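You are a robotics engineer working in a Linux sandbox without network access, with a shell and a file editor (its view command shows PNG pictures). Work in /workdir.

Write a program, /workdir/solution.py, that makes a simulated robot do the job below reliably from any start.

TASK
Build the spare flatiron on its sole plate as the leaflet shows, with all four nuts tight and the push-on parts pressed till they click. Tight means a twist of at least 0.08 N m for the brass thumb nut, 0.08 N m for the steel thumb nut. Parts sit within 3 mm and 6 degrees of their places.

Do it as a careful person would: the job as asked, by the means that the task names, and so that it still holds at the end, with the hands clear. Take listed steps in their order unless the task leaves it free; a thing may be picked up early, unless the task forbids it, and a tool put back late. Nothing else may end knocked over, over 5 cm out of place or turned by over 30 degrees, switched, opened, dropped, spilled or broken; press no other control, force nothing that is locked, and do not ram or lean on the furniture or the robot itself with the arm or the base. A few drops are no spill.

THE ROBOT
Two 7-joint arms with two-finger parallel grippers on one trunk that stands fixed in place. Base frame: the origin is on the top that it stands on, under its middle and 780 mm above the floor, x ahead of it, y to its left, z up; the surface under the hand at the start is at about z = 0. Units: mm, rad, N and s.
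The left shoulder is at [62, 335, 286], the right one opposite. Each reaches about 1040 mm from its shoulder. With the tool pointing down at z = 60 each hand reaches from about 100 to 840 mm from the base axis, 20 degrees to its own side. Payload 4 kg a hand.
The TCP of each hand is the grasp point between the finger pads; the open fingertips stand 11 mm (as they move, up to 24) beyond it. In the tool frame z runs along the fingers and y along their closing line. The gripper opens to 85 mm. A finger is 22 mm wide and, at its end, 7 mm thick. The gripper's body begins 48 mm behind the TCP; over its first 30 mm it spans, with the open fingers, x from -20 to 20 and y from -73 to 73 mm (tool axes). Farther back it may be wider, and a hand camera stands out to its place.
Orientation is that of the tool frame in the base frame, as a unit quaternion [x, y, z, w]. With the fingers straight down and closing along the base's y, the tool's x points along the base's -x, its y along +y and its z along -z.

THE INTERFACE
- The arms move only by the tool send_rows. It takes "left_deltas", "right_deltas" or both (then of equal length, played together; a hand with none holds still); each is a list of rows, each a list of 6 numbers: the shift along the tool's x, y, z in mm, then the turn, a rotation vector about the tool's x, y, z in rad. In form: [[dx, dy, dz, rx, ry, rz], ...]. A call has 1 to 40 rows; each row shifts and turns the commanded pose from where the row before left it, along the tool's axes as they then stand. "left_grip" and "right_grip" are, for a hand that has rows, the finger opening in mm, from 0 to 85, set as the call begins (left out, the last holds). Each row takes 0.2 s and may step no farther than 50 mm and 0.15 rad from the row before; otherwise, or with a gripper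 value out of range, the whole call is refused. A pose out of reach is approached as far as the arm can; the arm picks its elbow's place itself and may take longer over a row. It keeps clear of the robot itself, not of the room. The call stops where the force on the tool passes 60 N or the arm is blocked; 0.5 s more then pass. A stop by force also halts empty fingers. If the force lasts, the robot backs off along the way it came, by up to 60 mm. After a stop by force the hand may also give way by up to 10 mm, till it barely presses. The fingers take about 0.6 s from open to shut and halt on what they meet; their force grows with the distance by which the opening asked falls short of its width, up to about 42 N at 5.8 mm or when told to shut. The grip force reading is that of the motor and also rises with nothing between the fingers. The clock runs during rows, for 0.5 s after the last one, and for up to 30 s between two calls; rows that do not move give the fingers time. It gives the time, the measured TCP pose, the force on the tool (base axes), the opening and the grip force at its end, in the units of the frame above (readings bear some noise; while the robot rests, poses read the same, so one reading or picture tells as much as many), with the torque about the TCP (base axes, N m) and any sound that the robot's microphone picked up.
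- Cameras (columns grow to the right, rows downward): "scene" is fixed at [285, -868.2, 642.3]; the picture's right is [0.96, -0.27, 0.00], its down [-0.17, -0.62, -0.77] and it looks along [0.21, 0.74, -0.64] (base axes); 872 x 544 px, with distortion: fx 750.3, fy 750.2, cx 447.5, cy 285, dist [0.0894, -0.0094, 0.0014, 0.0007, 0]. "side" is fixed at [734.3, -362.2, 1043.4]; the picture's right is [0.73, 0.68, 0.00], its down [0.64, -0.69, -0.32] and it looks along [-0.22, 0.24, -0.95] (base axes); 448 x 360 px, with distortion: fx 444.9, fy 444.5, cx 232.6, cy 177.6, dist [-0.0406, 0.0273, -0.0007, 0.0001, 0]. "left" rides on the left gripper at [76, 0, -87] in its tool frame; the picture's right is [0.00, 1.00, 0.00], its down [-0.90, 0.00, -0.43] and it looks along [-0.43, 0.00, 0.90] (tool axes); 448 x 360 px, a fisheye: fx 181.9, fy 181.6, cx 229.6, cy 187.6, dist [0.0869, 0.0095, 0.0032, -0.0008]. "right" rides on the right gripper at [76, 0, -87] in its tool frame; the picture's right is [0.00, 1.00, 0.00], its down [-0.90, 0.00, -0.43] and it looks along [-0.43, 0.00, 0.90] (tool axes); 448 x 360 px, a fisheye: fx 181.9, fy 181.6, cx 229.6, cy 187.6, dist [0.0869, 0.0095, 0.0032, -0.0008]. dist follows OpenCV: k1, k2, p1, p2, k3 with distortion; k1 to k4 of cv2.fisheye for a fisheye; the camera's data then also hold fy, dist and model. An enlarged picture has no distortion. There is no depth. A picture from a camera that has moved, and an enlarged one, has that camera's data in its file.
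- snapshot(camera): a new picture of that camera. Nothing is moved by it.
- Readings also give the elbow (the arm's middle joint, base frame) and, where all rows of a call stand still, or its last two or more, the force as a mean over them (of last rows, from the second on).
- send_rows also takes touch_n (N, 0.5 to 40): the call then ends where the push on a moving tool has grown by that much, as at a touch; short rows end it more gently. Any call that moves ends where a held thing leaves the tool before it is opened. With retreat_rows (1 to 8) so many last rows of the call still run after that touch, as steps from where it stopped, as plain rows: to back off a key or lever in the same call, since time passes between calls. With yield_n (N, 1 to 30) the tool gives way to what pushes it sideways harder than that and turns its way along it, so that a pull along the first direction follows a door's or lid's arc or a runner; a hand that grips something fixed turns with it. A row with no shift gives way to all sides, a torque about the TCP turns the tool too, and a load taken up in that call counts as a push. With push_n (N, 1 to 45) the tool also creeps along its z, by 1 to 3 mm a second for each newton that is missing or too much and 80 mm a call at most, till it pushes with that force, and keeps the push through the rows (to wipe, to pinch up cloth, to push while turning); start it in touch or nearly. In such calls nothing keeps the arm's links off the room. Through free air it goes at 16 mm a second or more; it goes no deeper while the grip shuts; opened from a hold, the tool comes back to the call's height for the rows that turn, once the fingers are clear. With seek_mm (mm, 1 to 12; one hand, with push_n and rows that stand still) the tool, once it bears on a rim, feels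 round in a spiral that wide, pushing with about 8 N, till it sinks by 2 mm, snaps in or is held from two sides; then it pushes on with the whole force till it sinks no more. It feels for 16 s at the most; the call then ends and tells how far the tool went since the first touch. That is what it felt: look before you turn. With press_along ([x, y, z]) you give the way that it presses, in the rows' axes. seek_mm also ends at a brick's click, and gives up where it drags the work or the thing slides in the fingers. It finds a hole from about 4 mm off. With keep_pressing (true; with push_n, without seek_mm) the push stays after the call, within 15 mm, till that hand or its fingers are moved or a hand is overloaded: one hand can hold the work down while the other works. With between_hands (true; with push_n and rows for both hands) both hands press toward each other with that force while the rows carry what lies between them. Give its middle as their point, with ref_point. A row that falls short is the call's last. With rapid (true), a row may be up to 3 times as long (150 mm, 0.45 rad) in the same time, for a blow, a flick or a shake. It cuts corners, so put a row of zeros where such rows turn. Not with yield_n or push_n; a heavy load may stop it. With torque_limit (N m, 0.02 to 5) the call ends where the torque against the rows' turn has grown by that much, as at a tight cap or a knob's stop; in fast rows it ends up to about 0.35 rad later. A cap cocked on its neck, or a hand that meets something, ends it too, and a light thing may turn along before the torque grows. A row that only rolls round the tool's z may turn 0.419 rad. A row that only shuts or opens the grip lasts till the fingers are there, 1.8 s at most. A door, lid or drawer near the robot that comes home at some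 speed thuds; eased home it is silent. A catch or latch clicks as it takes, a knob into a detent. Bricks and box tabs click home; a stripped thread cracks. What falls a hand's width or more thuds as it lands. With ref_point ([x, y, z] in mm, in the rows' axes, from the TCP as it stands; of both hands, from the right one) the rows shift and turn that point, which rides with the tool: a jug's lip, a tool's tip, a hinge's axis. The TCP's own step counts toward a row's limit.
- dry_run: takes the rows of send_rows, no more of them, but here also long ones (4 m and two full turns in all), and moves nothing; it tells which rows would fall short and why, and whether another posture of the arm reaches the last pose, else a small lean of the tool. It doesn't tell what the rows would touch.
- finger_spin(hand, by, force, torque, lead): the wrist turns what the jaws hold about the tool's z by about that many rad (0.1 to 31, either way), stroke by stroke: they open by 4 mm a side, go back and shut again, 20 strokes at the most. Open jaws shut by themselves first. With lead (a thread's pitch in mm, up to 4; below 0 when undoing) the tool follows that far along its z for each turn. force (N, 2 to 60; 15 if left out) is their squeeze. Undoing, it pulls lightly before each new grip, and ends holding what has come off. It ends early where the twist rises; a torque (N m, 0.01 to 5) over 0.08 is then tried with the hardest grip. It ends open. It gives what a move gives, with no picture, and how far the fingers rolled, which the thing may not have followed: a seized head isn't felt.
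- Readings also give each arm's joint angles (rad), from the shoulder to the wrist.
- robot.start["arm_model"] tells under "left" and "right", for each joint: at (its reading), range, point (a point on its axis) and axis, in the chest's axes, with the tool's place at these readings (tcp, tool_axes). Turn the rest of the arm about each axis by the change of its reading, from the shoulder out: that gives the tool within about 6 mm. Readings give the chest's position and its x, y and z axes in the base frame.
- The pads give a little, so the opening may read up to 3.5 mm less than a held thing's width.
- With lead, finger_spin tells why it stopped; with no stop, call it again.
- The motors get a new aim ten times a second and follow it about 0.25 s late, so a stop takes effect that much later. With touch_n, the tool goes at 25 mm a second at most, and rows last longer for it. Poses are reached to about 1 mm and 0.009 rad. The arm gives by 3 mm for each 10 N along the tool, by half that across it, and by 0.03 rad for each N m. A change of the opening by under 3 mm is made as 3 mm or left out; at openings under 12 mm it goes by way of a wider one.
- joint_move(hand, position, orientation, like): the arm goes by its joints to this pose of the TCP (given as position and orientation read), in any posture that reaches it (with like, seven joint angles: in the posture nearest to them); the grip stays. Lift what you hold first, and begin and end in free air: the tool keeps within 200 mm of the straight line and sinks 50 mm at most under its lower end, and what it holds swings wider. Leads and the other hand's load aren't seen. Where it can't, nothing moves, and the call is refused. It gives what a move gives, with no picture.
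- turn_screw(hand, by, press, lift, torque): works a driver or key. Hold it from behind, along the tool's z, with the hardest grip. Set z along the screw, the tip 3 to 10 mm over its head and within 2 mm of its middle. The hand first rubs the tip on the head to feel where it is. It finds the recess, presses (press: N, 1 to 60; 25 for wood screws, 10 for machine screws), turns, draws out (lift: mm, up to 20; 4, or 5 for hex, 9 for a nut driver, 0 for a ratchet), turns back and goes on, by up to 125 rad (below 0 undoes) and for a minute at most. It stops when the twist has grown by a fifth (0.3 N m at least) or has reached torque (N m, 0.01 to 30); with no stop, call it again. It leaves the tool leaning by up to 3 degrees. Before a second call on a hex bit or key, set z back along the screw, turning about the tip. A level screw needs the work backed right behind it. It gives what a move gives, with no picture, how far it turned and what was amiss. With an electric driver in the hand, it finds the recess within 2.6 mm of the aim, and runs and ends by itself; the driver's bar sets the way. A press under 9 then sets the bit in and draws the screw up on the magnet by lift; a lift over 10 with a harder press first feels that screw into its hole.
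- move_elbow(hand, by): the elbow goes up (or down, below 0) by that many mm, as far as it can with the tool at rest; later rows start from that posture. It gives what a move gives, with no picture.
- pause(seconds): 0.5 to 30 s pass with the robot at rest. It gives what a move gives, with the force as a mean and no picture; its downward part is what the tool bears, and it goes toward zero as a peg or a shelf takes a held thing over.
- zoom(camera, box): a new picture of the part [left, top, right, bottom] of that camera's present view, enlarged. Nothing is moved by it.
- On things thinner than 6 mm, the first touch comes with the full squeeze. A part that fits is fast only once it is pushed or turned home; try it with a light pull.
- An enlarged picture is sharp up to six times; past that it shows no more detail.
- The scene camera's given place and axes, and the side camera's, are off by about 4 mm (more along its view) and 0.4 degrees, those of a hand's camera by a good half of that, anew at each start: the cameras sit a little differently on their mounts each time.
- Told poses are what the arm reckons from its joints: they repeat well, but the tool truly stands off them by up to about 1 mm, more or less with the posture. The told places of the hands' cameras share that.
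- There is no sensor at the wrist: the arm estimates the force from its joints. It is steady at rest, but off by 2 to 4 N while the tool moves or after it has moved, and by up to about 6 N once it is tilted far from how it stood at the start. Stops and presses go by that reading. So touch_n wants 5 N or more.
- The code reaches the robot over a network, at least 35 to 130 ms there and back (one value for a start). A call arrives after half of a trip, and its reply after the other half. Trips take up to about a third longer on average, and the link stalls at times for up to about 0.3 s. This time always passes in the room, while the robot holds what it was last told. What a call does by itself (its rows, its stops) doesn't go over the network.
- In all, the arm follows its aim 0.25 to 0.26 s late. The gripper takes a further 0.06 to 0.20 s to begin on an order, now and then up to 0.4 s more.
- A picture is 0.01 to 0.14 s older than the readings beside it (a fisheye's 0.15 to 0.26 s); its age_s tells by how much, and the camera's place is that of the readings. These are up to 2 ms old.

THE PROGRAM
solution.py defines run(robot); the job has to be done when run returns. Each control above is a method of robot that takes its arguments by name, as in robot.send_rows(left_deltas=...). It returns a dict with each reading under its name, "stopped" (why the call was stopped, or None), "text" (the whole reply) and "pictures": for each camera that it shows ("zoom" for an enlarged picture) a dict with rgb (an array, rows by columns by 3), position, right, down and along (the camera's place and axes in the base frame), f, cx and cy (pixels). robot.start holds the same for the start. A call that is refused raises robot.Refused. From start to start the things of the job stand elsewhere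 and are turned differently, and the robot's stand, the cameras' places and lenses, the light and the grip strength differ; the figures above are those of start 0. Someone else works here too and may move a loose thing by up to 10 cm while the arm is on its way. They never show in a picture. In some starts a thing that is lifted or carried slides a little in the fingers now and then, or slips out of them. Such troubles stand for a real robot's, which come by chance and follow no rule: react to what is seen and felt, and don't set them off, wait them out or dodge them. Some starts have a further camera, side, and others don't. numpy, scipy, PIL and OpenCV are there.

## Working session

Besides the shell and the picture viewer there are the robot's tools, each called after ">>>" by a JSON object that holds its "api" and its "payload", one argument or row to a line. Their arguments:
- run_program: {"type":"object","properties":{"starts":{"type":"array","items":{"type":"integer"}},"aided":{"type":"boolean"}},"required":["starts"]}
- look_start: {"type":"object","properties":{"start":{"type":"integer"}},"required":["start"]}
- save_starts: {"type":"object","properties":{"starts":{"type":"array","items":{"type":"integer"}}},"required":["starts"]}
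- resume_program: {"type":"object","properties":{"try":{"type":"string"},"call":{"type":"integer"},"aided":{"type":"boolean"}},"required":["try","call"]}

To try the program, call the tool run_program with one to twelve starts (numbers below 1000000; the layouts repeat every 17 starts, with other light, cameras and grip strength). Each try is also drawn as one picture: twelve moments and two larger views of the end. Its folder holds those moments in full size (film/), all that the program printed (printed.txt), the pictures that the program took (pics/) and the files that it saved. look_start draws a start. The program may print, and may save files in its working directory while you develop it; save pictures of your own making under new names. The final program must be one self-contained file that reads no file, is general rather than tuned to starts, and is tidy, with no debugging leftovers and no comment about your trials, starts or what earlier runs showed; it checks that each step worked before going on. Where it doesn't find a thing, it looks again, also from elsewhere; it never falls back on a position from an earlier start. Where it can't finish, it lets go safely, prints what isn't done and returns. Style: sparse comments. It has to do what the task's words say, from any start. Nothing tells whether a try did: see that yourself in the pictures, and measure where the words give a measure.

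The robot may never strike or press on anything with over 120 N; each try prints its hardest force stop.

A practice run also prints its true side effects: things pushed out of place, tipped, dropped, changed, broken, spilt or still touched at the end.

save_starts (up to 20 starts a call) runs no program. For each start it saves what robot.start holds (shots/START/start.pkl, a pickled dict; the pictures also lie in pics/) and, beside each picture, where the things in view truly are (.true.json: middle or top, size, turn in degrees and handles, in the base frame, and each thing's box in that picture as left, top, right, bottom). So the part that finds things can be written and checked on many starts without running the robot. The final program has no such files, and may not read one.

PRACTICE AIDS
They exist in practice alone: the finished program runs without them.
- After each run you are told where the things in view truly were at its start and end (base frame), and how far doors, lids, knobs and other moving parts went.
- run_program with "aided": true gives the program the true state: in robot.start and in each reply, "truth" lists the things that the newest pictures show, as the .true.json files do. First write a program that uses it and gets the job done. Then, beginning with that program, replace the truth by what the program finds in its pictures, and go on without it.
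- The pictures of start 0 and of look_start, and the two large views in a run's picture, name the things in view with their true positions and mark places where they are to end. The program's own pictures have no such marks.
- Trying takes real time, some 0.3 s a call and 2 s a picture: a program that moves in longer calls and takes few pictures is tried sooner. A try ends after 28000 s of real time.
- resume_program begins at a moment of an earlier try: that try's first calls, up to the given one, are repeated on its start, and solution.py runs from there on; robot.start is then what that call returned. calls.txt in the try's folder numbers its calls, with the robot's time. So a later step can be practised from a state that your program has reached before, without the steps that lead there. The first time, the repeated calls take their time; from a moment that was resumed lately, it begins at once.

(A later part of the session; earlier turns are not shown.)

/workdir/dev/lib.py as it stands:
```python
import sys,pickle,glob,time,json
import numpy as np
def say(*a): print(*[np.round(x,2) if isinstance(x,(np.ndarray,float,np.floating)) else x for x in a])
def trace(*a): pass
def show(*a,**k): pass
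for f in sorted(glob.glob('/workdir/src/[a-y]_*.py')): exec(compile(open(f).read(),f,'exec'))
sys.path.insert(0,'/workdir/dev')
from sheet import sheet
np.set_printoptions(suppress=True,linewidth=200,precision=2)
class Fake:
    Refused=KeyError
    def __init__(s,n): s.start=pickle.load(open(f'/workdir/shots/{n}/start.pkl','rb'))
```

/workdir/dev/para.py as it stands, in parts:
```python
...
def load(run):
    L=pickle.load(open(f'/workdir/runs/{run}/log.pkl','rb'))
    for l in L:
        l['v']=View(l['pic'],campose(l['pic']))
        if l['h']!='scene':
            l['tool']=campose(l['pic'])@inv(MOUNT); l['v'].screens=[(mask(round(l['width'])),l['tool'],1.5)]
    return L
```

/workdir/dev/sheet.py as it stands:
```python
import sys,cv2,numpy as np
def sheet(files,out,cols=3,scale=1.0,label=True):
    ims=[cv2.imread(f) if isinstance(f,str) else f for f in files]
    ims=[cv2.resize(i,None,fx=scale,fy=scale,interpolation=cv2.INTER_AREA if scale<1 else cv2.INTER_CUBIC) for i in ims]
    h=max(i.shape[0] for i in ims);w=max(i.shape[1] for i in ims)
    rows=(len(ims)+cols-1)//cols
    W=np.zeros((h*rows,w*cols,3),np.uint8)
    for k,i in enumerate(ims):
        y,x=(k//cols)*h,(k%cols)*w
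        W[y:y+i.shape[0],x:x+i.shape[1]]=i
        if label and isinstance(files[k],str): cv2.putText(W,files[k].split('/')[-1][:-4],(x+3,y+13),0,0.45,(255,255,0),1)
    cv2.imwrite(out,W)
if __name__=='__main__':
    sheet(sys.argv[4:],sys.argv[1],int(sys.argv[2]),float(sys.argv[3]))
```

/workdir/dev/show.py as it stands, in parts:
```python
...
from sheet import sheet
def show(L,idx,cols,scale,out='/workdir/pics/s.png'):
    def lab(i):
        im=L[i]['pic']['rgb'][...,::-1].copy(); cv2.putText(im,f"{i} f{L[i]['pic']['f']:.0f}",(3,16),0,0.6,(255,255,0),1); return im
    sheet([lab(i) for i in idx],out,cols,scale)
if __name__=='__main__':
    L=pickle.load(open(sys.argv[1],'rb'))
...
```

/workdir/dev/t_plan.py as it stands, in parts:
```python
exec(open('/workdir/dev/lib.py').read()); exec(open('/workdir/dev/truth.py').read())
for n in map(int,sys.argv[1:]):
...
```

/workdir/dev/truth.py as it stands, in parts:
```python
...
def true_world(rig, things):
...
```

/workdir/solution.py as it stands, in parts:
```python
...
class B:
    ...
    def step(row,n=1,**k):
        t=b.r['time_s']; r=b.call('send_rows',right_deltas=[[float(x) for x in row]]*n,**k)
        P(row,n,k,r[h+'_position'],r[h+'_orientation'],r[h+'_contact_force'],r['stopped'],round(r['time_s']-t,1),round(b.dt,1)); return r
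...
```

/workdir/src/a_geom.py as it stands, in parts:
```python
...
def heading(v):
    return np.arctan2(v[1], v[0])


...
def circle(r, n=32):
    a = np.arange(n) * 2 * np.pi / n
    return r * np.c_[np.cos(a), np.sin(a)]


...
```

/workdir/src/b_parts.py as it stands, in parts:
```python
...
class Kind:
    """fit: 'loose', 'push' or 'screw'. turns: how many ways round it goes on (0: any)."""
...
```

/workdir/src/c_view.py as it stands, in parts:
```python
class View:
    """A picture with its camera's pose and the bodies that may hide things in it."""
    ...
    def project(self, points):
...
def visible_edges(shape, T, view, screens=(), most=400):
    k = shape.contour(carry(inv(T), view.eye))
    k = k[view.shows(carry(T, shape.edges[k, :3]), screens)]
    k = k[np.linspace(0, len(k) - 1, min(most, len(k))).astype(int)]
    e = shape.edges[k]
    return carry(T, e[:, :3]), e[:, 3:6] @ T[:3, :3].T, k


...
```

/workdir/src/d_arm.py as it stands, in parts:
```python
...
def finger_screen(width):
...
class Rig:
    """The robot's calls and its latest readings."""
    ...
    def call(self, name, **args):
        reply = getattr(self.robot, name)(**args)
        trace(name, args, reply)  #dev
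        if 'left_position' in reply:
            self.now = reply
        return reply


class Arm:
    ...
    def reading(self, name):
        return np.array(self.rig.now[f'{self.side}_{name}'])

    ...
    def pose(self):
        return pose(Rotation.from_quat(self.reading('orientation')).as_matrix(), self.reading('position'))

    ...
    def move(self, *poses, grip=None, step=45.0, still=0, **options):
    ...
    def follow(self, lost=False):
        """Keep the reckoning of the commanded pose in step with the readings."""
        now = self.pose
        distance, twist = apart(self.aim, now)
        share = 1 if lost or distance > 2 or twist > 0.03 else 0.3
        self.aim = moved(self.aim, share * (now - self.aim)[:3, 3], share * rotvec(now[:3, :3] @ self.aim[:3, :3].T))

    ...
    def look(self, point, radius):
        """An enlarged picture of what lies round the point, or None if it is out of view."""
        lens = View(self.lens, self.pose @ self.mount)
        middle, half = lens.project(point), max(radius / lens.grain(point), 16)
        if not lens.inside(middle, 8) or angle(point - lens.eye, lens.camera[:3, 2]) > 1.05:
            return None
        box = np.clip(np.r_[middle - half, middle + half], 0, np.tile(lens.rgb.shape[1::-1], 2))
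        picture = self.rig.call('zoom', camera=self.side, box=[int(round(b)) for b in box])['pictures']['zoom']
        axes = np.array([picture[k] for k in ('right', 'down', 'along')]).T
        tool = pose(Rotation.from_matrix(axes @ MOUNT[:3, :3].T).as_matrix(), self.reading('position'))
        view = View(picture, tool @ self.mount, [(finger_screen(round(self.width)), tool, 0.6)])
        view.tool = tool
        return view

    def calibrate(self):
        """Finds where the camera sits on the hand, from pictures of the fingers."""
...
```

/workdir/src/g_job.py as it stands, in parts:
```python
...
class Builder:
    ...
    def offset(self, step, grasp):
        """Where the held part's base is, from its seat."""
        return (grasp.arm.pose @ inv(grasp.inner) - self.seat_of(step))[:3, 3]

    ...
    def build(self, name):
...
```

View /workdir/start0/pics/000_scene.png

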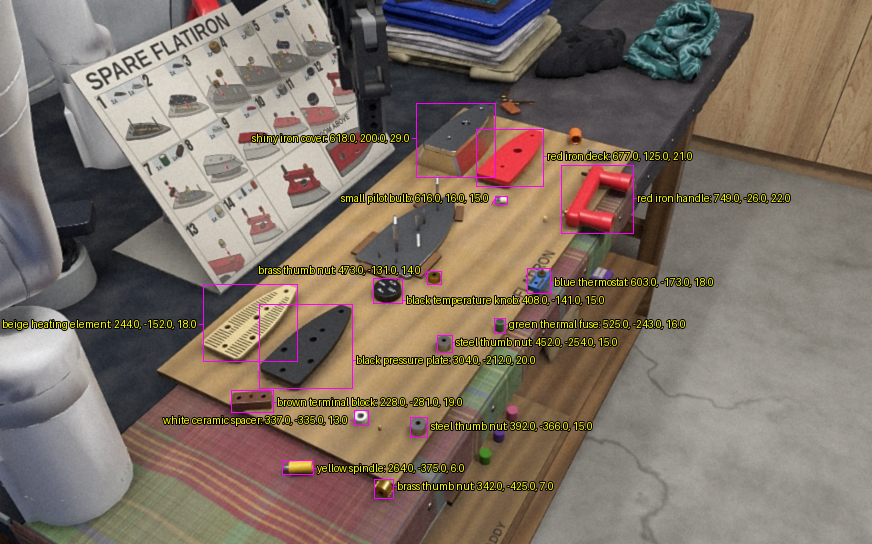

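View /workdir/pics/leaflet.png

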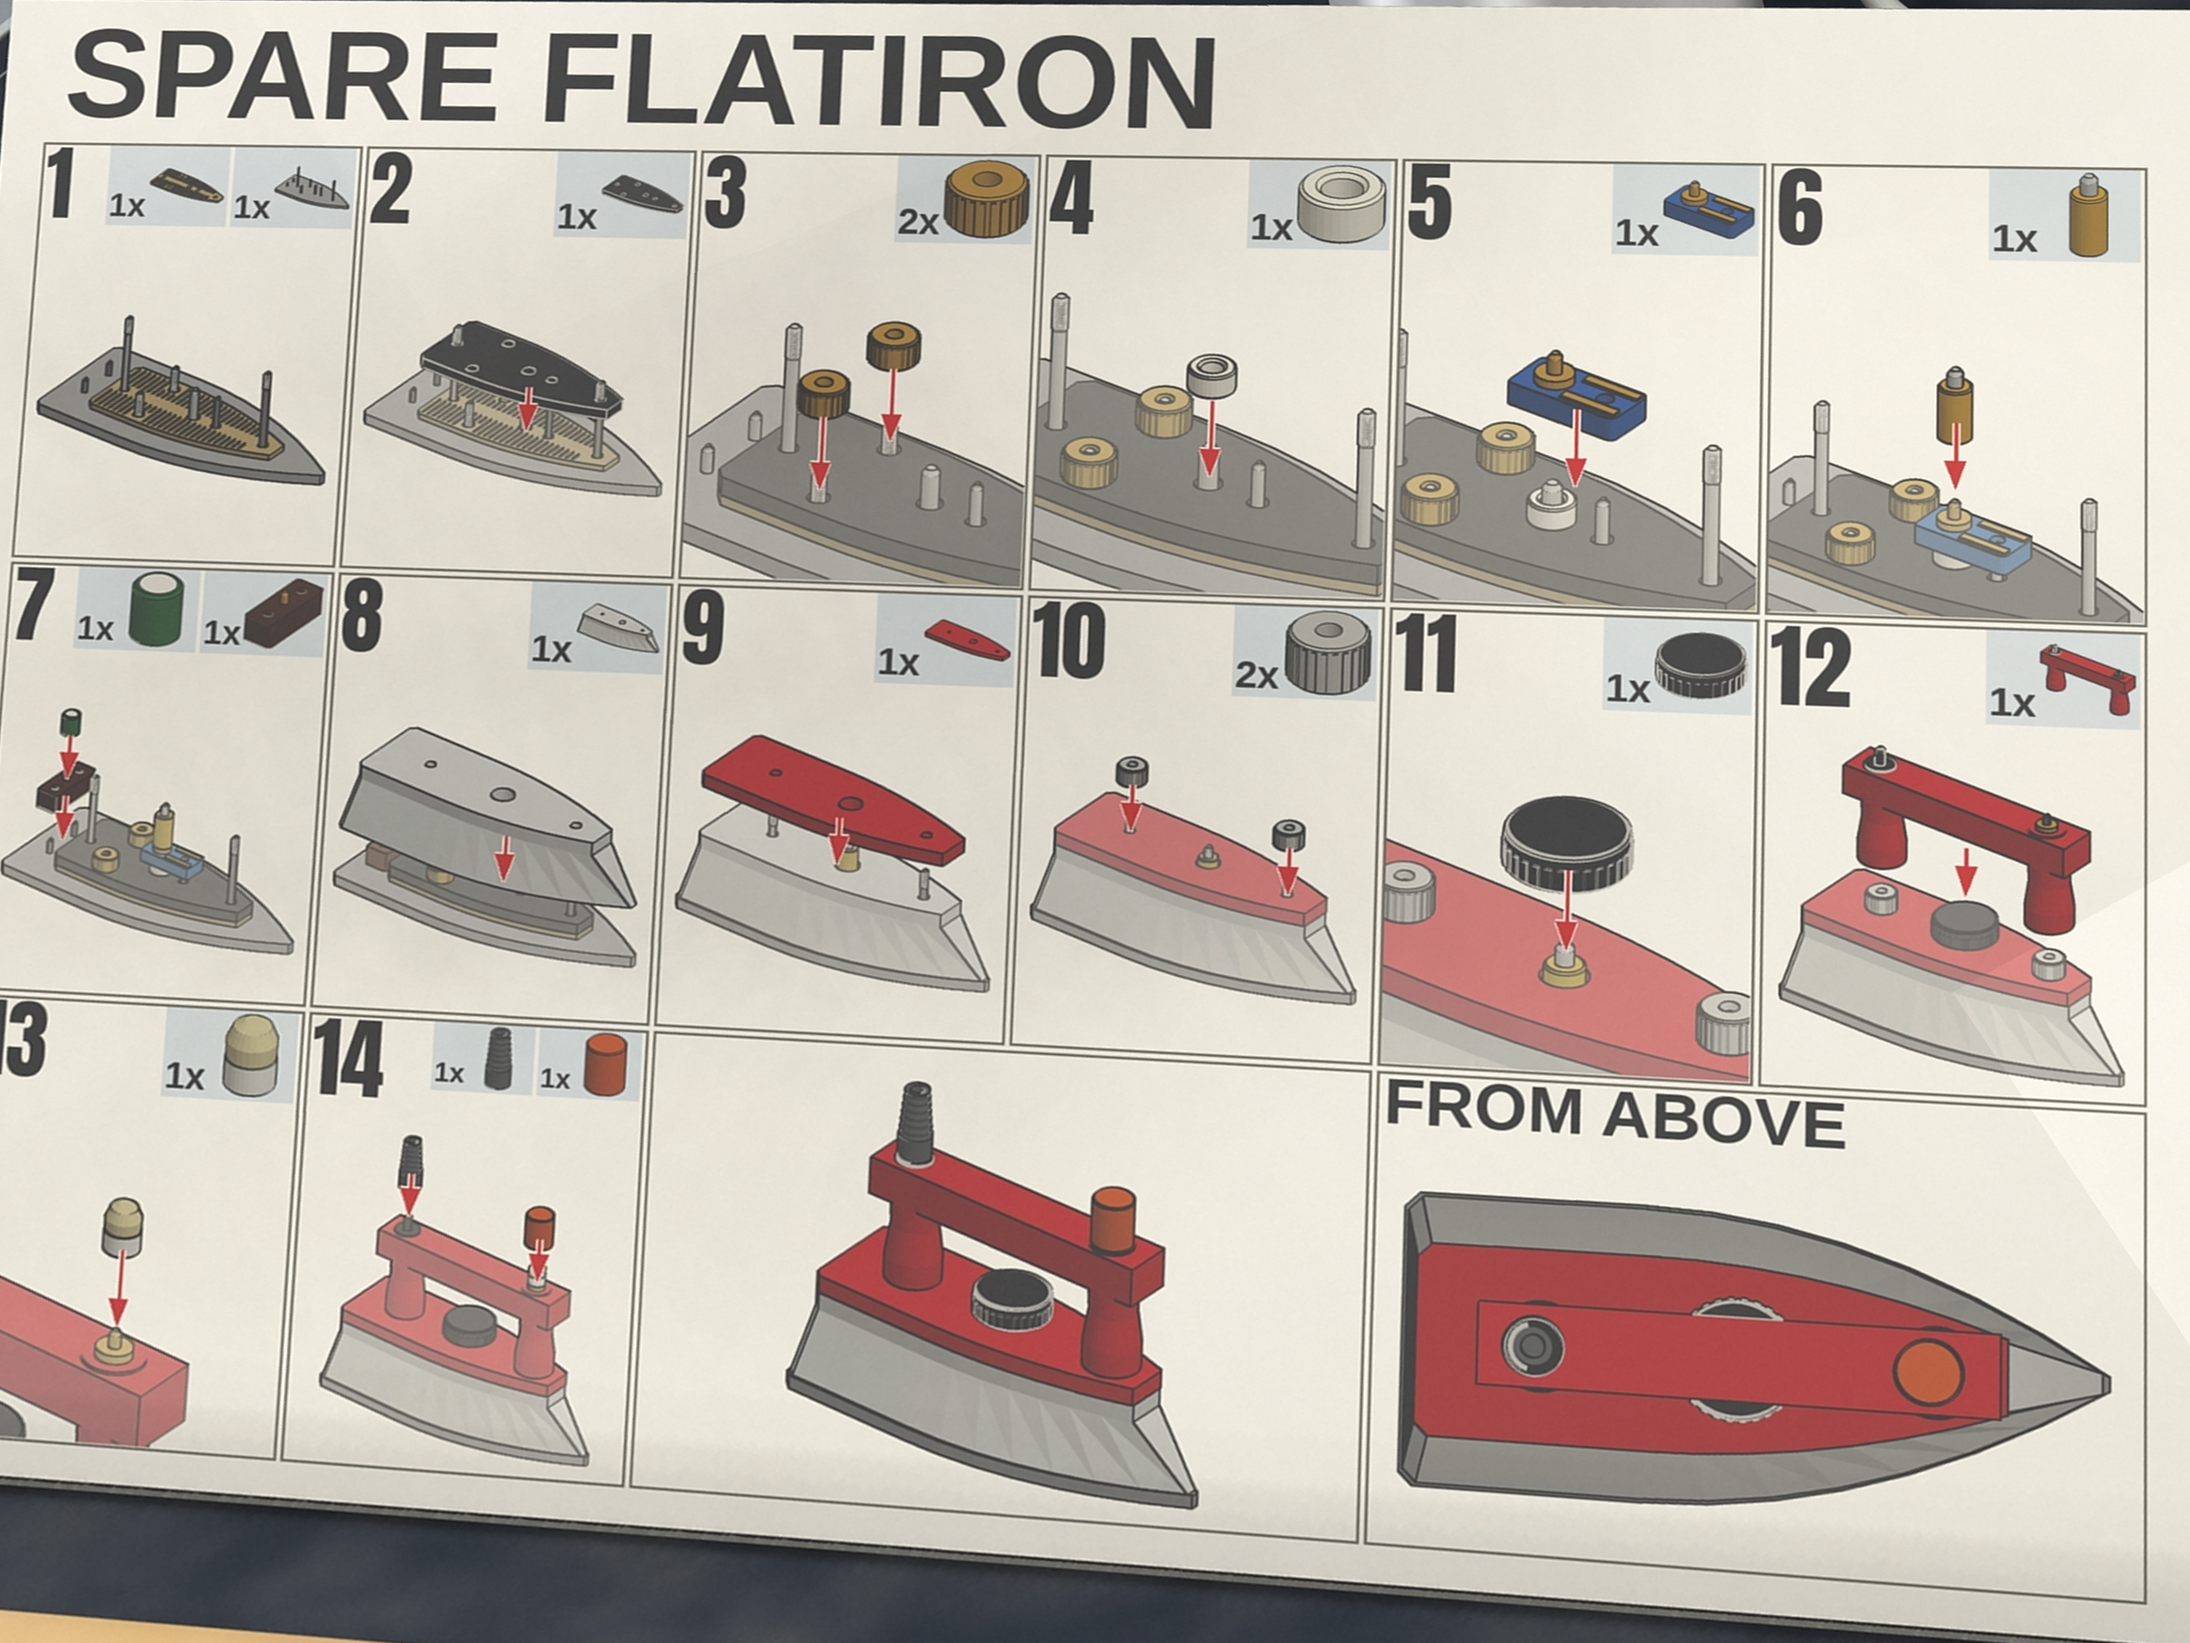

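```bash
cd /workdir && python3 -c "
import json
for c in ('scene',):
    t=json.load(open(f'shots/0/pics/000_{c}.true.json'))
    for x in (t if isinstance(t,list) else t['things']): print(x)
"; cat dev/base.py; ls runs/008_start0 runs/008_start0/*|head -40
```

```text
{'name': 'beige heating element', 'centre': [244.0, -152.0, 18.0], 'size': [133.0, 56.0, 4.0], 'yaw': 45.0, 'tilt': 0, 'foot_top_z': [16.0, 20.0], 'box': [203, 284, 297, 361]}
{'name': 'black pressure plate', 'centre': [304.0, -212.0, 20.0], 'size': [133.0, 56.0, 7.0], 'yaw': 45.0, 'tilt': 0, 'foot_top_z': [16.0, 23.0], 'box': [259, 304, 352, 388]}
{'name': 'white ceramic spacer', 'centre': [337.0, -335.0, 13.0], 'size': [14.0, 14.0, 8.0], 'yaw': 78.0, 'tilt': 0, 'foot_top_z': [9.0, 17.0], 'box': [354, 410, 368, 425]}
{'name': 'blue thermostat', 'centre': [603.0, -173.0, 18.0], 'size': [38.0, 18.0, 18.0], 'yaw': -135.0, 'tilt': 0, 'foot_top_z': [9.0, 27.0], 'box': [527, 268, 550, 293]}
{'name': 'brown terminal block', 'centre': [228.0, -281.0, 19.0], 'size': [16.0, 42.0, 19.0], 'yaw': 79.0, 'tilt': 0, 'foot_top_z': [9.0, 28.0], 'box': [231, 390, 273, 412]}
{'name': 'shiny iron cover', 'centre': [618.0, 200.0, 29.0], 'size': [197.0, 86.0, 40.0], 'yaw': 45.0, 'tilt': 0, 'foot_top_z': [9.0, 49.0], 'box': [416, 103, 495, 177]}
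{'name': 'red iron deck', 'centre': [677.0, 125.0, 21.0], 'size': [168.0, 58.0, 9.0], 'yaw': 45.0, 'tilt': 0, 'foot_top_z': [16.0, 25.0], 'box': [476, 129, 543, 186]}
{'name': 'brass thumb nut', 'centre': [342.0, -425.0, 7.0], 'size': [16.0, 16.0, 10.0], 'yaw': -43.0, 'tilt': 90, 'foot_top_z': [-3.0, 18.0], 'box': [374, 479, 393, 498]}
{'name': 'brass thumb nut', 'centre': [473.0, -131.0, 14.0], 'size': [16.0, 16.0, 10.0], 'yaw': -100.0, 'tilt': 0, 'foot_top_z': [9.0, 19.0], 'box': [427, 271, 441, 284]}
{'name': 'yellow spindle', 'centre': [264.0, -375.0, 6.0], 'size': [12.0, 12.0, 30.0], 'yaw': 78.0, 'tilt': 90, 'foot_top_z': [-2.0, 14.0], 'box': [282, 460, 313, 474]}
{'name': 'green thermal fuse', 'centre': [525.0, -243.0, 16.0], 'size': [12.0, 12.0, 14.0], 'yaw': -163.0, 'tilt': 0, 'foot_top_z': [9.0, 23.0], 'box': [494, 318, 505, 333]}
{'name': 'steel thumb nut', 'centre': [392.0, -366.0, 15.0], 'size': [17.0, 17.0, 12.0], 'yaw': 103.0, 'tilt': 0, 'foot_top_z': [9.0, 21.0], 'box': [410, 417, 427, 437]}
{'name': 'steel thumb nut', 'centre': [452.0, -254.0, 15.0], 'size': [17.0, 17.0, 12.0], 'yaw': 120.0, 'tilt': 0, 'foot_top_z': [9.0, 21.0], 'box': [437, 335, 452, 352]}
{'name': 'black temperature knob', 'centre': [408.0, -141.0, 15.0], 'size': [36.0, 36.0, 12.0], 'yaw': -61.0, 'tilt': 0, 'foot_top_z': [9.0, 21.0], 'box': [373, 278, 402, 303]}
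{'name': 'red iron handle', 'centre': [749.0, -26.0, 22.0], 'size': [148.0, 27.0, 76.0], 'yaw': -129.0, 'tilt': 91, 'foot_top_z': [8.0, 36.0], 'box': [561, 165, 633, 233]}
{'name': 'small pilot bulb', 'centre': [616.0, 16.0, 15.0], 'size': [12.0, 12.0, 17.0], 'yaw': -102.0, 'tilt': 90, 'foot_top_z': [9.0, 21.0], 'box': [495, 196, 507, 204]}
import numpy as np, cv2, time, pickle
from scipy.spatial.transform import Rotation as Rot

def pose(R, p):
    T = np.eye(4); T[:3,:3] = R; T[:3,3] = p
    return T
def rv(v): return Rot.from_rotvec(v).as_matrix()
def down(yaw):
    c, s = np.cos(yaw), np.sin(yaw)
    return np.array([[c, s, 0], [s, -c, 0], [0, 0, -1.]])
class B:
    def __init__(s, robot):
        s.robot = robot; s.r = robot.start; s.log = []
    def T(s, h):
        return pose(Rot.from_quat(s.r[h+'_orientation']).as_matrix(), s.r[h+'_position'])
    def call(s, name, **k):
        t = time.time()
        r = getattr(s.robot, name)(**k)
        if 'left_position' in r: s.r = r
        s.dt = time.time() - t
        return r
    def rows(s, A, Bt, step=40, ang=0.14):
        w = Rot.from_matrix(A[:3,:3].T @ Bt[:3,:3]).as_rotvec()
        d = Bt[:3,3] - A[:3,3]
        n = max(1, int(np.ceil(max(np.linalg.norm(d)/step, np.linalg.norm(w)/ang))))
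        return [list((A[:3,:3] @ rv(w*i/n)).T @ d / n) + list(w/n) for i in range(n)]
    def go(s, h, T, step=40, grip=None, **k):
        rows = s.rows(s.T(h), T, step)
        if grip is not None: k[h+'_grip'] = grip
        r = s.call('send_rows', **{h+'_deltas': [[float(x) for x in q] for q in rows]}, **k)
        E = np.linalg.inv(T) @ s.T(h)
        if r['stopped'] or [k for k in r if 'reach' in k]: print('go', h, len(rows), 'err', (s.T(h)[:3,3]-T[:3,3]).round(2), Rot.from_matrix(E[:3,:3]).as_rotvec().round(4), 'F', r[h+'_contact_force'], 'w', r[h+'_width'], 'q', r[h+'_joint angles'], 't', r['time_s'], 'real', round(s.dt,2), r['stopped'], [k for k in r if 'reach' in k])
        return r
    def zoom(s, h, box):
        r = s.call('zoom', camera=h, box=box)
        p = r['pictures']['zoom']
        print('zoom', box, p['rgb'].shape, p['f'], p['cx'], p['cy'], p['along'], 'real', round(s.dt,2), [t['name'] for t in r.get('truth', [])])
        s.log.append(dict(h=h, T=s.T(h), pic=p, truth=r.get('truth'), width=s.r[h+'_width']))
        return p
    def cam(s, h):
        p = s.robot.start['pictures'][h]
        T0 = pose(Rot.from_quat(s.robot.start[h+'_orientation']).as_matrix(), s.robot.start[h+'_position'])
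        C0 = pose(np.array([p['right'], p['down'], p['along']]).T, p['position'])
        return s.T(h) @ np.linalg.inv(T0) @ C0
    def look(s, h, P, half, tag=None):
        p = s.robot.start['pictures'][h]; C = s.cam(h)
        q = C[:3,:3].T @ (np.array(P, float) - C[:3,3]); d = np.linalg.norm(q)
        th = np.arctan2(np.hypot(q[0], q[1]), q[2]); k = p['dist']
        rd = th*(1+k[0]*th**2+k[1]*th**4+k[2]*th**6+k[3]*th**8)/max(np.hypot(q[0], q[1]),1e-9)
        u, v = p['cx']+p['f']*rd*q[0], p['cy']+p['fy']*rd*q[1]
        r = max(half/d*p['f'], 16)
        box = [int(max(0,u-r)), int(max(0,v-r)), int(min(448,u+r)), int(min(360,v+r))]
        try: r = s.call('zoom', camera=h, box=box)
        except s.robot.Refused as e:
            print('refused', box, e); return
        s.log.append(dict(h=h, T=s.T(h), pic=r['pictures']['zoom'], tag=tag, box=box, width=s.r[h+'_width'], q=s.r[h+'_joint angles']))
    def save(s, name='log.pkl'):
        pickle.dump(s.log, open(name, 'wb'))
runs/008_start0/calls.txt
runs/008_start0/film.png
runs/008_start0/log.pkl
runs/008_start0/out.txt
runs/008_start0/printed.txt
runs/008_start0/solution.py

runs/008_start0:
calls.txt
film
film.png
log.pkl
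out.txt
pics
printed.txt
solution.py

runs/008_start0/film:
00_0s.png
01_16s.png
02_22s.png
03_33s.png
04_44s.png
05_49s.png
06_61s.png
07_66s.png
08_78s.png
09_90s.png
10_102s.png
11_114s.png

runs/008_start0/pics:
000_left.json
000_left.png
000_right.json
000_right.png
000_scene.json
000_scene.png
000_side.json
000_side.png
```

```bash
cd /workdir && cat > dev/hooks.py <<'EOF'
import pickle, time, json, glob, io, base64, traceback
np.set_printoptions(suppress=True, linewidth=220, precision=2)
DEV = dict(calls=0, t=0.0, t0=time.time(), views=0, log=open('log.txt', 'a'), truth={})
def say(*a):
    print(f"[{DEV['calls']} {DEV['t']:.0f}s]", *[np.round(x, 2) if isinstance(x, (np.ndarray, float, np.floating)) else x for x in a], file=DEV['log'], flush=True)
def trace(name, args, reply):
    DEV['calls'] += 1
    DEV['t'] = reply.get('time_s', DEV['t'])
    for t in reply.get('truth') or []: DEV['truth'].setdefault(t['name'], []).append((DEV['calls'], t['centre'], t['yaw'], t['tilt']))
    short = {k: (f'{len(v)} rows' if 'deltas' in k else v) for k, v in args.items()}
    known = ('left_', 'right_', 'chest', 'time_s', 'text', 'pictures', 'truth', 'stopped')
    extra = {k: v for k, v in reply.items() if not k.startswith(known)}
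    side = args.get('hand') or args.get('camera') or ('left' if 'left_deltas' in args else 'right')
    with open('trace.txt', 'a') as f:
        print(DEV['calls'], f"{DEV['t']:.1f} real {time.time() - DEV['t0']:.0f} cpu {time.process_time():.0f}", name, short, '->', reply.get('stopped'),
              *[reply.get(f'{side}_{k}') for k in ('position', 'contact_force', 'width')], extra, file=f)
    if name in ('finger_spin',) or 'push_n' in args or reply.get('stopped') or 'sound' in reply['text'] or 'click' in reply['text']:
        say('   reply', name, short, '|', ' ; '.join(l for l in reply['text'].split('\n') if not l.startswith(known)))
class Keep(pickle.Pickler):
    def persistent_id(self, o):
        return self.table.get(id(o))
def dev_table(robot):
    g, t = globals(), {'robot': robot}
    for n, o in list(g.items()):
        if isinstance(o, type) and o.__module__ == Kind.__module__: t[n] = o
        if isinstance(o, Kind):
            t[n] = o; t[n + '.shape'] = o.shape
            for i, h in enumerate(o.holds): t[f'{n}.{i}'] = h
    return t
def dump(o, robot=None):
    b = io.BytesIO(); p = Keep(b); p.table = {id(v): k for k, v in dev_table(robot).items() if v is not None}; p.dump(o)
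    return b.getvalue()
def load(f, robot=None):
    t = dev_table(robot); u = pickle.Unpickler(f); u.persistent_load = lambda k: t[k]
    return u.load()
def show(tag, views, bodies, screens=()):
    names = {id(o): n for n, o in globals().items() if isinstance(o, Kind)}
    shapes = {id(o.shape): n for n, o in globals().items() if isinstance(o, Kind)}
    def scr(L): return [(shapes.get(id(s), 'fingers'), T, m) for s, T, m in L]
    rec = dict(tag=tag, call=DEV['calls'], bodies=[(names[id(b.kind)], T) for b, T in bodies if id(b.kind) in names], screens=scr(screens), views=[
        dict(png=cv2.imencode('.png', v.rgb)[1], f=v.f, fy=v.fy, cx=v.cx, cy=v.cy, dist=v.dist, model='fisheye' if v.fisheye else '', camera=v.camera, tool=getattr(v, 'tool', None),
             width=getattr(v, 'width', 85), side=getattr(v, 'side', ''), screens=scr(v.screens)) for v in views])
    with open('views.pkl', 'ab') as f: pickle.dump(rec, f)
    say(f"   views #{DEV['views']} {tag}"); DEV['views'] += 1
def checkpoint(tag, builder):
    now, builder.rig.now = builder.rig.now, {k: v for k, v in builder.rig.now.items() if k != 'pictures'}
    open(f"state_{DEV['calls']:04d}_{tag.replace(' ', '_')}.pkl", 'wb').write(dump(builder, builder.rig.robot))
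    builder.rig.now = now
    say('=====', tag, f"real {time.time() - DEV['t0']:.0f} cpu {time.process_time():.0f}")
def resumed(robot):
    if not globals().get('STATE'): return None
    b = load(io.BytesIO(base64.b64decode(STATE)), robot); DEV['calls'] = STATE_CALL
    b.rig.now = {**b.rig.now, **robot.start}
    return b
EOF
cat > dev/build.py <<'EOF'
"""build.py MAIN [state file]: solution.py = src + dev hooks + dev/MAIN.py ;  build.py final"""
import sys,glob,base64,re,os
src=''.join(open(f).read() for f in sorted(glob.glob('/workdir/src/[a-y]_*.py')))
if sys.argv[1]=='final':
    out=''.join(l for l in (src+open('/workdir/src/z_run.py').read()).splitlines(True) if not l.rstrip().endswith('#dev'))
else:
    out=src+'\n\n'+open('/workdir/dev/hooks.py').read()+open('/workdir/dev/truth.py').read()
    out+=open('/workdir/src/z_run.py' if sys.argv[1]=='dev' else f'/workdir/dev/{sys.argv[1]}.py').read()
    if len(sys.argv)>2:
        out+=f"\nSTATE={base64.b64encode(open(sys.argv[2],'rb').read())!r}\nSTATE_CALL={int(os.path.basename(sys.argv[2]).split('_')[1])}\n"
compile(out,'solution.py','exec'); open('/workdir/solution.py','w').write(out); print(len(out.splitlines()),'lines')
EOF
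cat > dev/v.py <<'EOF'
"""v.py RUN cols scale "records" [n]: draws logged views with the fitted outlines -> pics/s.png (n: no outlines)"""
exec(open('/workdir/dev/lib.py').read())
def records(run):
    out=[]
    with open(glob.glob(f'/workdir/runs/{run}*/views.pkl')[0],'rb') as f:
        while True:
            try: out.append(pickle.load(f))
            except EOFError: return out
def thaw(r):
    def scr(L,w=85): return [(finger_screen(round(w)) if n=='fingers' else globals()[n].shape,T,m) for n,T,m in L]
    vs=[]
    for d in r['views']:
        v=View(dict(d,rgb=cv2.imdecode(d['png'],1)),d['camera'],scr(d['screens'],d['width'])); v.tool,v.width,v.side=d['tool'],d['width'],d['side']; vs.append(v)
    return vs,[(globals()[n],T) for n,T in r['bodies']],scr([s for s in r['screens'] if s[0]!='fingers'])
def draw(v,bodies,screens=(),label='',most=260,colour=(0,255,0)):
    im=v.rgb[...,::-1].copy()
    for k,T in bodies:
        for u in v.project(visible_edges(k.shape,T,v,[s for s in screens if s[0] is not k.shape or not np.allclose(s[1],T,atol=3)],most)[0]): cv2.circle(im,tuple(np.round(u*16).astype(int)),12,colour,-1,cv2.LINE_AA,4)
    cv2.putText(im,label,(3,16),0,0.55,(255,255,0),1); return im
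if __name__=='__main__' and sys.argv[0].endswith('/v.py'):
    R=records(sys.argv[1]); ims=[]
    sel=sys.argv[4]
    for i in (eval(sel) if sel[0] in '[r' and sel[1] not in 'ie' else [i for i,r in enumerate(R) if sel in r['tag']]):
        vs,b,s=thaw(R[i]); ims+=[draw(v,b if len(sys.argv)<6 else [],s,f"{i} {R[i]['tag']}") for v in vs]
    sheet(ims,'/workdir/pics/s.png',int(sys.argv[2]),float(sys.argv[3])); print(len(ims))
EOF
cat > dev/x1.py <<'EOF'
def experiment(B, step, grasp, home):
    arm, kind = grasp.arm, step.kind
    along = [*map(float, arm.aim[:3, :3].T @ -Z)]
    extra = {} if along[2] > 0.999 else dict(press_along=along)
    if B.offset(step, grasp)[2] > step.rise - 3 and step.rise > 3:
        arm.move(still=2, push_n=8, seek_mm=2.5, **extra)
        say('seek', B.offset(step, grasp), arm.reading('contact_force'))
    if kind.fit == 'push':
        for n in (15, 30, 45):
            r = arm.move(still=4, push_n=n, **extra)
            say('push', n, B.offset(step, grasp), arm.reading('contact_force'), arm.width)
            if 'click' in r['text']: break
    if kind.fit == 'screw':
        for k in range(3):
            r = B.rig.call('finger_spin', hand=arm.side, by=9.0, lead=1.0, torque=0.12)
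            arm.follow(True)
            say('spun', B.offset(step, grasp), arm.reading('contact_force'), arm.width, np.degrees(heading(arm.pose[:3, 0])))
            if r['stopped']: break
def run(robot):
    B = resumed(robot)
    if B is None:
        rig = Rig(robot)
        B = true_world(rig, robot.start['truth'])
        for arm in rig.arms: arm.calibrate()
    for name in list(LEAFLET)[:6]:
        if name in B.built: continue
        checkpoint(name, B)
        try: B.build(name)
        except Exception:
            say(traceback.format_exc()); print(traceback.format_exc()); break
    checkpoint('end', B)
EOF
python3 - <<'EOF'
import re
p='/workdir/src/d_arm.py'; s=open(p).read()
s=s.replace("        view.tool = tool\n","        view.tool = tool\n        view.width, view.side = self.width, self.side  #dev\n")
open(p,'w').write(s)
EOF
python3 dev/build.py x1
```

```text
1419 lines
```

>>> {"api": "run_program", "payload": {
  "starts": [0],
  "aided": true
}}

```text
start 0: the program ran to its end; ended at 396 s after 168 calls; force stops 0; side effects: iron stat on the floor; picture: runs/009_start0/film.png
truly, at the start (base frame, mm): beige heating element middle [244.0, -152.0, 18.0], turned 45.0 degrees; black pressure plate middle [304.0, -212.0, 20.0], turned 45.0 degrees; white ceramic spacer middle [337.0, -335.0, 13.0], turned 78.0 degrees; blue thermostat middle [603.0, -173.0, 18.0], turned -135.0 degrees; brown terminal block middle [228.0, -281.0, 19.0], turned 79.0 degrees; shiny iron cover middle [618.0, 200.0, 29.0], turned 45.0 degrees; red iron deck middle [677.0, 125.0, 21.0], turned 45.0 degrees; brass thumb nut middle [342.0, -425.0, 7.0], turned -43.0 degrees; brass thumb nut middle [473.0, -131.0, 14.0], turned -100.0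 degrees; yellow spindle middle [264.0, -375.0, 6.0], turned 78.0 degrees; green thermal fuse middle [525.0, -243.0, 16.0], turned -163.0 degrees; steel thumb nut middle [392.0, -366.0, 15.0], turned 103.0 degrees; steel thumb nut middle [452.0, -254.0, 15.0], turned 120.0 degrees; black temperature knob middle [408.0, -141.0, 15.0], turned -61.0 degrees; red iron handle middle [749.0, -26.0, 22.0], turned -129.0 degrees; small pilot bulb middle [616.0, 16.0, 15.0], turned -102.0 degrees
truly, at the end (base frame, mm): beige heating element middle [465.0, -137.0, 18.0], turned 52.0 degrees; black pressure plate middle [466.0, -138.0, 24.0], turned 52.0 degrees; white ceramic spacer middle [364.0, -462.0, 13.0], turned 86.0 degrees; blue thermostat middle [916.0, -442.0, -771.0], turned 32.0 degrees; brown terminal block middle [250.0, -420.0, 19.0], turned 80.0 degrees; shiny iron cover middle [577.0, 104.0, 29.0], turned 52.0 degrees; red iron deck middle [645.0, 35.0, 21.0], turned 52.0 degrees; brass thumb nut middle [462.0, -172.0, 37.0], turned 73.0 degrees; brass thumb nut middle [432.0, -149.0, 34.0], turned 62.0 degrees; yellow spindle middle [210.0, -445.0, 6.0], turned 47.0 degrees; green thermal fuse middle [540.0, -346.0, 16.0], turned -156.0 degrees; steel thumb nut middle [424.0, -485.0, 15.0], turned 110.0 degrees; steel thumb nut middle [468.0, -367.0, 15.0], turned 127.0 degrees; black temperature knob middle [411.0, -261.0, 15.0], turned -54.0 degrees; red iron handle middle [735.0, -105.0, 22.0], turned -122.0 degrees; small pilot bulb middle [597.0, -81.0, 15.0], turned -107.0 degrees
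Traceback (most recent call last):
  File "solution.py", line 1416, in run
    try: B.build(name)
         ~~~~~~~^^^^^^
  File "solution.py", line 1288, in build
    raise Trouble('not there')
<run_path>.Trouble: not there
```

```bash
cd /workdir && cut -c1-420 runs/009_start0/log.txt
```

```text
[9 6s] calibration right [ 1.32  1.46 -1.91] [0.06 0.01 0.09] 0.91
[18 12s] calibration left [ 1.34 -1.15  0.07] [ 0.09 -0.08 -0.21] 0.86
[18 12s] ===== element real 13 cpu 1
[28 30s] measure heating element [0.32 0.01 0.36] [ 0.05  0.28 -0.01] [0.95]
[28 30s]    views #0 pick heating element
[28 30s] plan element True left tool [ 0. -0. -1.] inner [-23.     0.    20.83] goal [-0.71 -0.71  0.    0.    0.   -1.  ]
[31 34s] grip 56.0 41.6 [-0.2 -0.8 -0.4] [-0.64 -0.21 -0.2 ]
[38 40s] pins [ 0.46  0.09 -0.17] [0.   0.   0.06] 0.78
[38 40s]    views #1 pins heating element
[41 42s] held [-0.2  -0.03  0.35] [-0.05 -0.06  0.13] 0.87 56.0
[41 42s] held [-0.24 -0.04  0.42] [-0.15 -0.12  0.13] 0.87 56.0
[41 42s]    views #2 held heating element
[42 43s] over [ 0.42 -0.16 62.81] [-0.5 -1.1 -0.5]
[43 47s]    reply send_rows {'left_deltas': '17 rows', 'touch_n': 6} | left joints allow a turn about the tool's z of: [2.094, -5.411]
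[43 47s] touch [ 0.54 -0.5   0.3 ] [-0.2  0.   1.4]
[47 50s] seated [ 0.33 -0.47  0.23] [ 0.19  0.12 -0.11] 0.94
[47 50s]    views #3 seated heating element
[47 50s] ===== plate real 60 cpu 2
[54 54s] measure pressure plate [ 0.72  0.15 -0.6 ] [-0.16  0.08  0.  ] [0.9]
[54 54s]    views #4 pick pressure plate
[54 54s] plan plate True left tool [-0. -0. -1.] inner [-23.    -0.    20.83] goal [-0.71 -0.71  0.   -0.    0.   -1.  ]
[57 59s] grip 56.0 41.7 [0.1 0.  1.4] [-0.33  0.05 -0.06]
[64 65s] pins [-0.14  0.04  0.33] [ 0.    0.   -0.08] 0.85
[64 65s]    views #5 pins pressure plate
[67 67s] held [-0.37 -0.    0.19] [-0.01 -0.11  0.11] 0.86 56.0
[67 67s] held [-0.4  -0.01  0.24] [-0.08 -0.15  0.12] 0.86 56.0
[67 67s]    views #6 held pressure plate
[68 68s] over [-0.34 -0.08 58.33] [-0.8 -0.1 -2.9]
[69 72s]    reply send_rows {'left_deltas': '16 rows', 'touch_n': 6} | left joints allow a turn about the tool's z of: [2.094, -5.411]
[69 72s] touch [-0.24 -0.08 -0.47] [-0.2 -1.5 -1.5]
[73 75s] seated [-0.18 -0.16 -0.46] [ 0.18  0.17 -0.09] 0.87
[73 75s]    views #7 seated pressure plate
[73 75s] ===== left brass nut real 96 cpu 3
[79 84s] measure brass nut [-0.42  0.58 -1.16] [-0.24 -0.13  0.4 ] [0.69]
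[79 84s]    views #8 pick brass nut
[79 84s] plan left brass nut True left tool [ 0. -0. -1.] inner [ 1.54  1.27 26.78] goal [ 0.26  0.97  0.   -0.    0.   -1.  ]
[82 88s] grip 16.0 42.0 [0.4 0.3 1.3] [ 0.    0.1  -0.08]
[87 95s] pins [-0.15 -0.58 -0.46] [-0. -0.  0.] 0.76
[87 95s]    views #9 pins brass nut
[89 97s] held [-0.15  0.02 -0.2 ] [ 0.   -0.64  0.  ] 0.78 16.0
[89 97s] held [-0.06  0.04 -0.38] [0.12 4.63 0.06] 0.75 16.0
[89 97s]    views #10 held brass nut
[90 98s] over [ 0.4  -0.12 13.63] [ 0.8 -1.2 -0.1]
[91 100s]    reply send_rows {'left_deltas': '5 rows', 'touch_n': 6} | left joints allow a turn about the tool's z of: [5.934, -1.745]
[91 100s] touch [0.02 0.11 4.24] [ 0.  -0.3  1.8]
[92 144s]    reply finger_spin {'hand': 'left', 'by': 9.0, 'lead': 1.0, 'torque': 0.12} | fingers rolled: 9.006 ; strokes: 6
[92 144s] spun [-0.7   1.8   6.77] [ 1.3 -0.3  0.4] 24.1 -82.94
[93 178s]    reply finger_spin {'hand': 'left', 'by': 9.0, 'lead': 1.0, 'torque': 0.12} | fingers rolled: 9.006 ; strokes: 4
[93 178s] spun [ 1.75 -3.01  5.94] [-0.2  0.9  0.7] 22.7 121.69
[94 241s]    reply finger_spin {'hand': 'left', 'by': 9.0, 'lead': 1.0, 'torque': 0.12} | fingers rolled: 7.103 ; strokes: 5
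[94 241s] spun [-0.4   7.49  4.53] [-0.2 -1.1  0.5] 65.2 123.95
[97 244s] seated [-0.61  7.27  4.68] [ 0.21 -0.9  48.96] 0.38
[97 244s]    views #11 seated brass nut
[97 244s] ===== right brass nut real 529 cpu 4
[106 266s] measure brass nut [ 0.74  0.94 -0.6 ] [-0.33  0.3  -0.66] [0.74 0.74]
[106 266s]    views #12 pick brass nut
[112 277s] measure brass nut [-0.71 -0.69  0.97] [-0.9   0.69  3.28] [0.51]
[112 277s]    views #13 pick brass nut
[118 289s] measure brass nut [ 0.85  1.05 -1.9 ] [-0.53  0.51 -2.19] [0.77]
[118 289s]    views #14 pick brass nut
[124 299s] measure brass nut [-0.43 -0.71  2.18] [ 135.67 -116.27    0.39] [0.52]
[124 299s]    views #15 pick brass nut
[130 310s] measure brass nut [ 0.07 -0.11 -0.68] [-0.19  0.19 -4.35] [0.76]
[130 310s]    views #16 pick brass nut
[130 310s] plan right brass nut False right tool [ 0.57  0.61 -0.56] inner [ 0.03 16.89 22.89] goal [-0.41  0.72 -0.56  0.28 -0.48 -0.83]
[133 314s] grip 14.8 41.7 [ 2.1 -0.2 -1.8] [ 0.19  0.11 -0.13]
[139 326s] held [-0.01  0.01  0.15] [-0.01  0.02  0.01] 0.82 14.8
[139 326s] held [-1.91 -0.01  2.75] [-0.08 -2.08  0.03] 0.91 14.8
[139 326s]    views #17 held brass nut
[140 328s]    reply send_rows {'right_deltas': '7 rows', 'touch_n': 6} | right joints allow a turn about the tool's z of: [5.061, -2.443]
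[147 335s] measure brass nut [ 0.1  0.1 -1.9] [-0.31 -0.38  0.28] [0.68]
[147 335s]    views #18 pick brass nut
[147 335s] plan right brass nut True right tool [ 0. -0. -1.] inner [ 0.    0.   27.28] goal [ 0.97  0.26 -0.   -0.    0.   -1.  ]
[150 339s] grip 14.8 42.2 [-0.6  1.7  0.6] [0.2  0.37 0.28]
[155 345s] pins [-0.34  0.92  0.17] [-0. -0.  0.] 0.36
[155 345s]    views #19 pins brass nut
[157 347s] held [-0.56  0.05 -0.36] [-0.02 -0.49 -0.  ] 0.73 14.8
[157 347s] held [ 0.25  0.04 -1.62] [-0.34  4.8  -0.12] 0.76 14.8
[157 347s]    views #20 held brass nut
[158 348s] over [-0.31 -0.28 13.5 ] [-1.2  2.4  1. ]
[159 350s]    reply send_rows {'right_deltas': '5 rows', 'touch_n': 6} | right joints allow a turn about the tool's z of: [3.665, -4.189]
[159 350s] touch [0.39 0.22 3.7 ] [ 0.   1.5 -0.1]
[160 389s]    reply finger_spin {'hand': 'right', 'by': 9.0, 'lead': 1.0, 'torque': 0.12} | fingers rolled: 3.316 ; strokes: 2
[160 389s] spun [-0.31 -9.96 12.01] [ 0.2  1.2 -0.1] 0.0 4.58
[163 391s] seated [ -0.14 -10.14   9.86] [ -0.93   0.5  -10.14] 0.11
[163 391s]    views #21 seated brass nut
[163 391s] ===== spacer real 768 cpu 7
[168 396s] measure spacer [2.22 2.45 0.36] [ 0.07 -0.1   0.4 ] [0.12]
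[168 396s]    views #22 pick spacer
[168 396s] Traceback (most recent call last):
  File "solution.py", line 1416, in run
    try: B.build(name)
         ~~~~~~~^^^^^^
  File "solution.py", line 1288, in build
    raise Trouble('not there')
<run_path>.Trouble: not there

[168 396s] ===== end real 783 cpu 7
```

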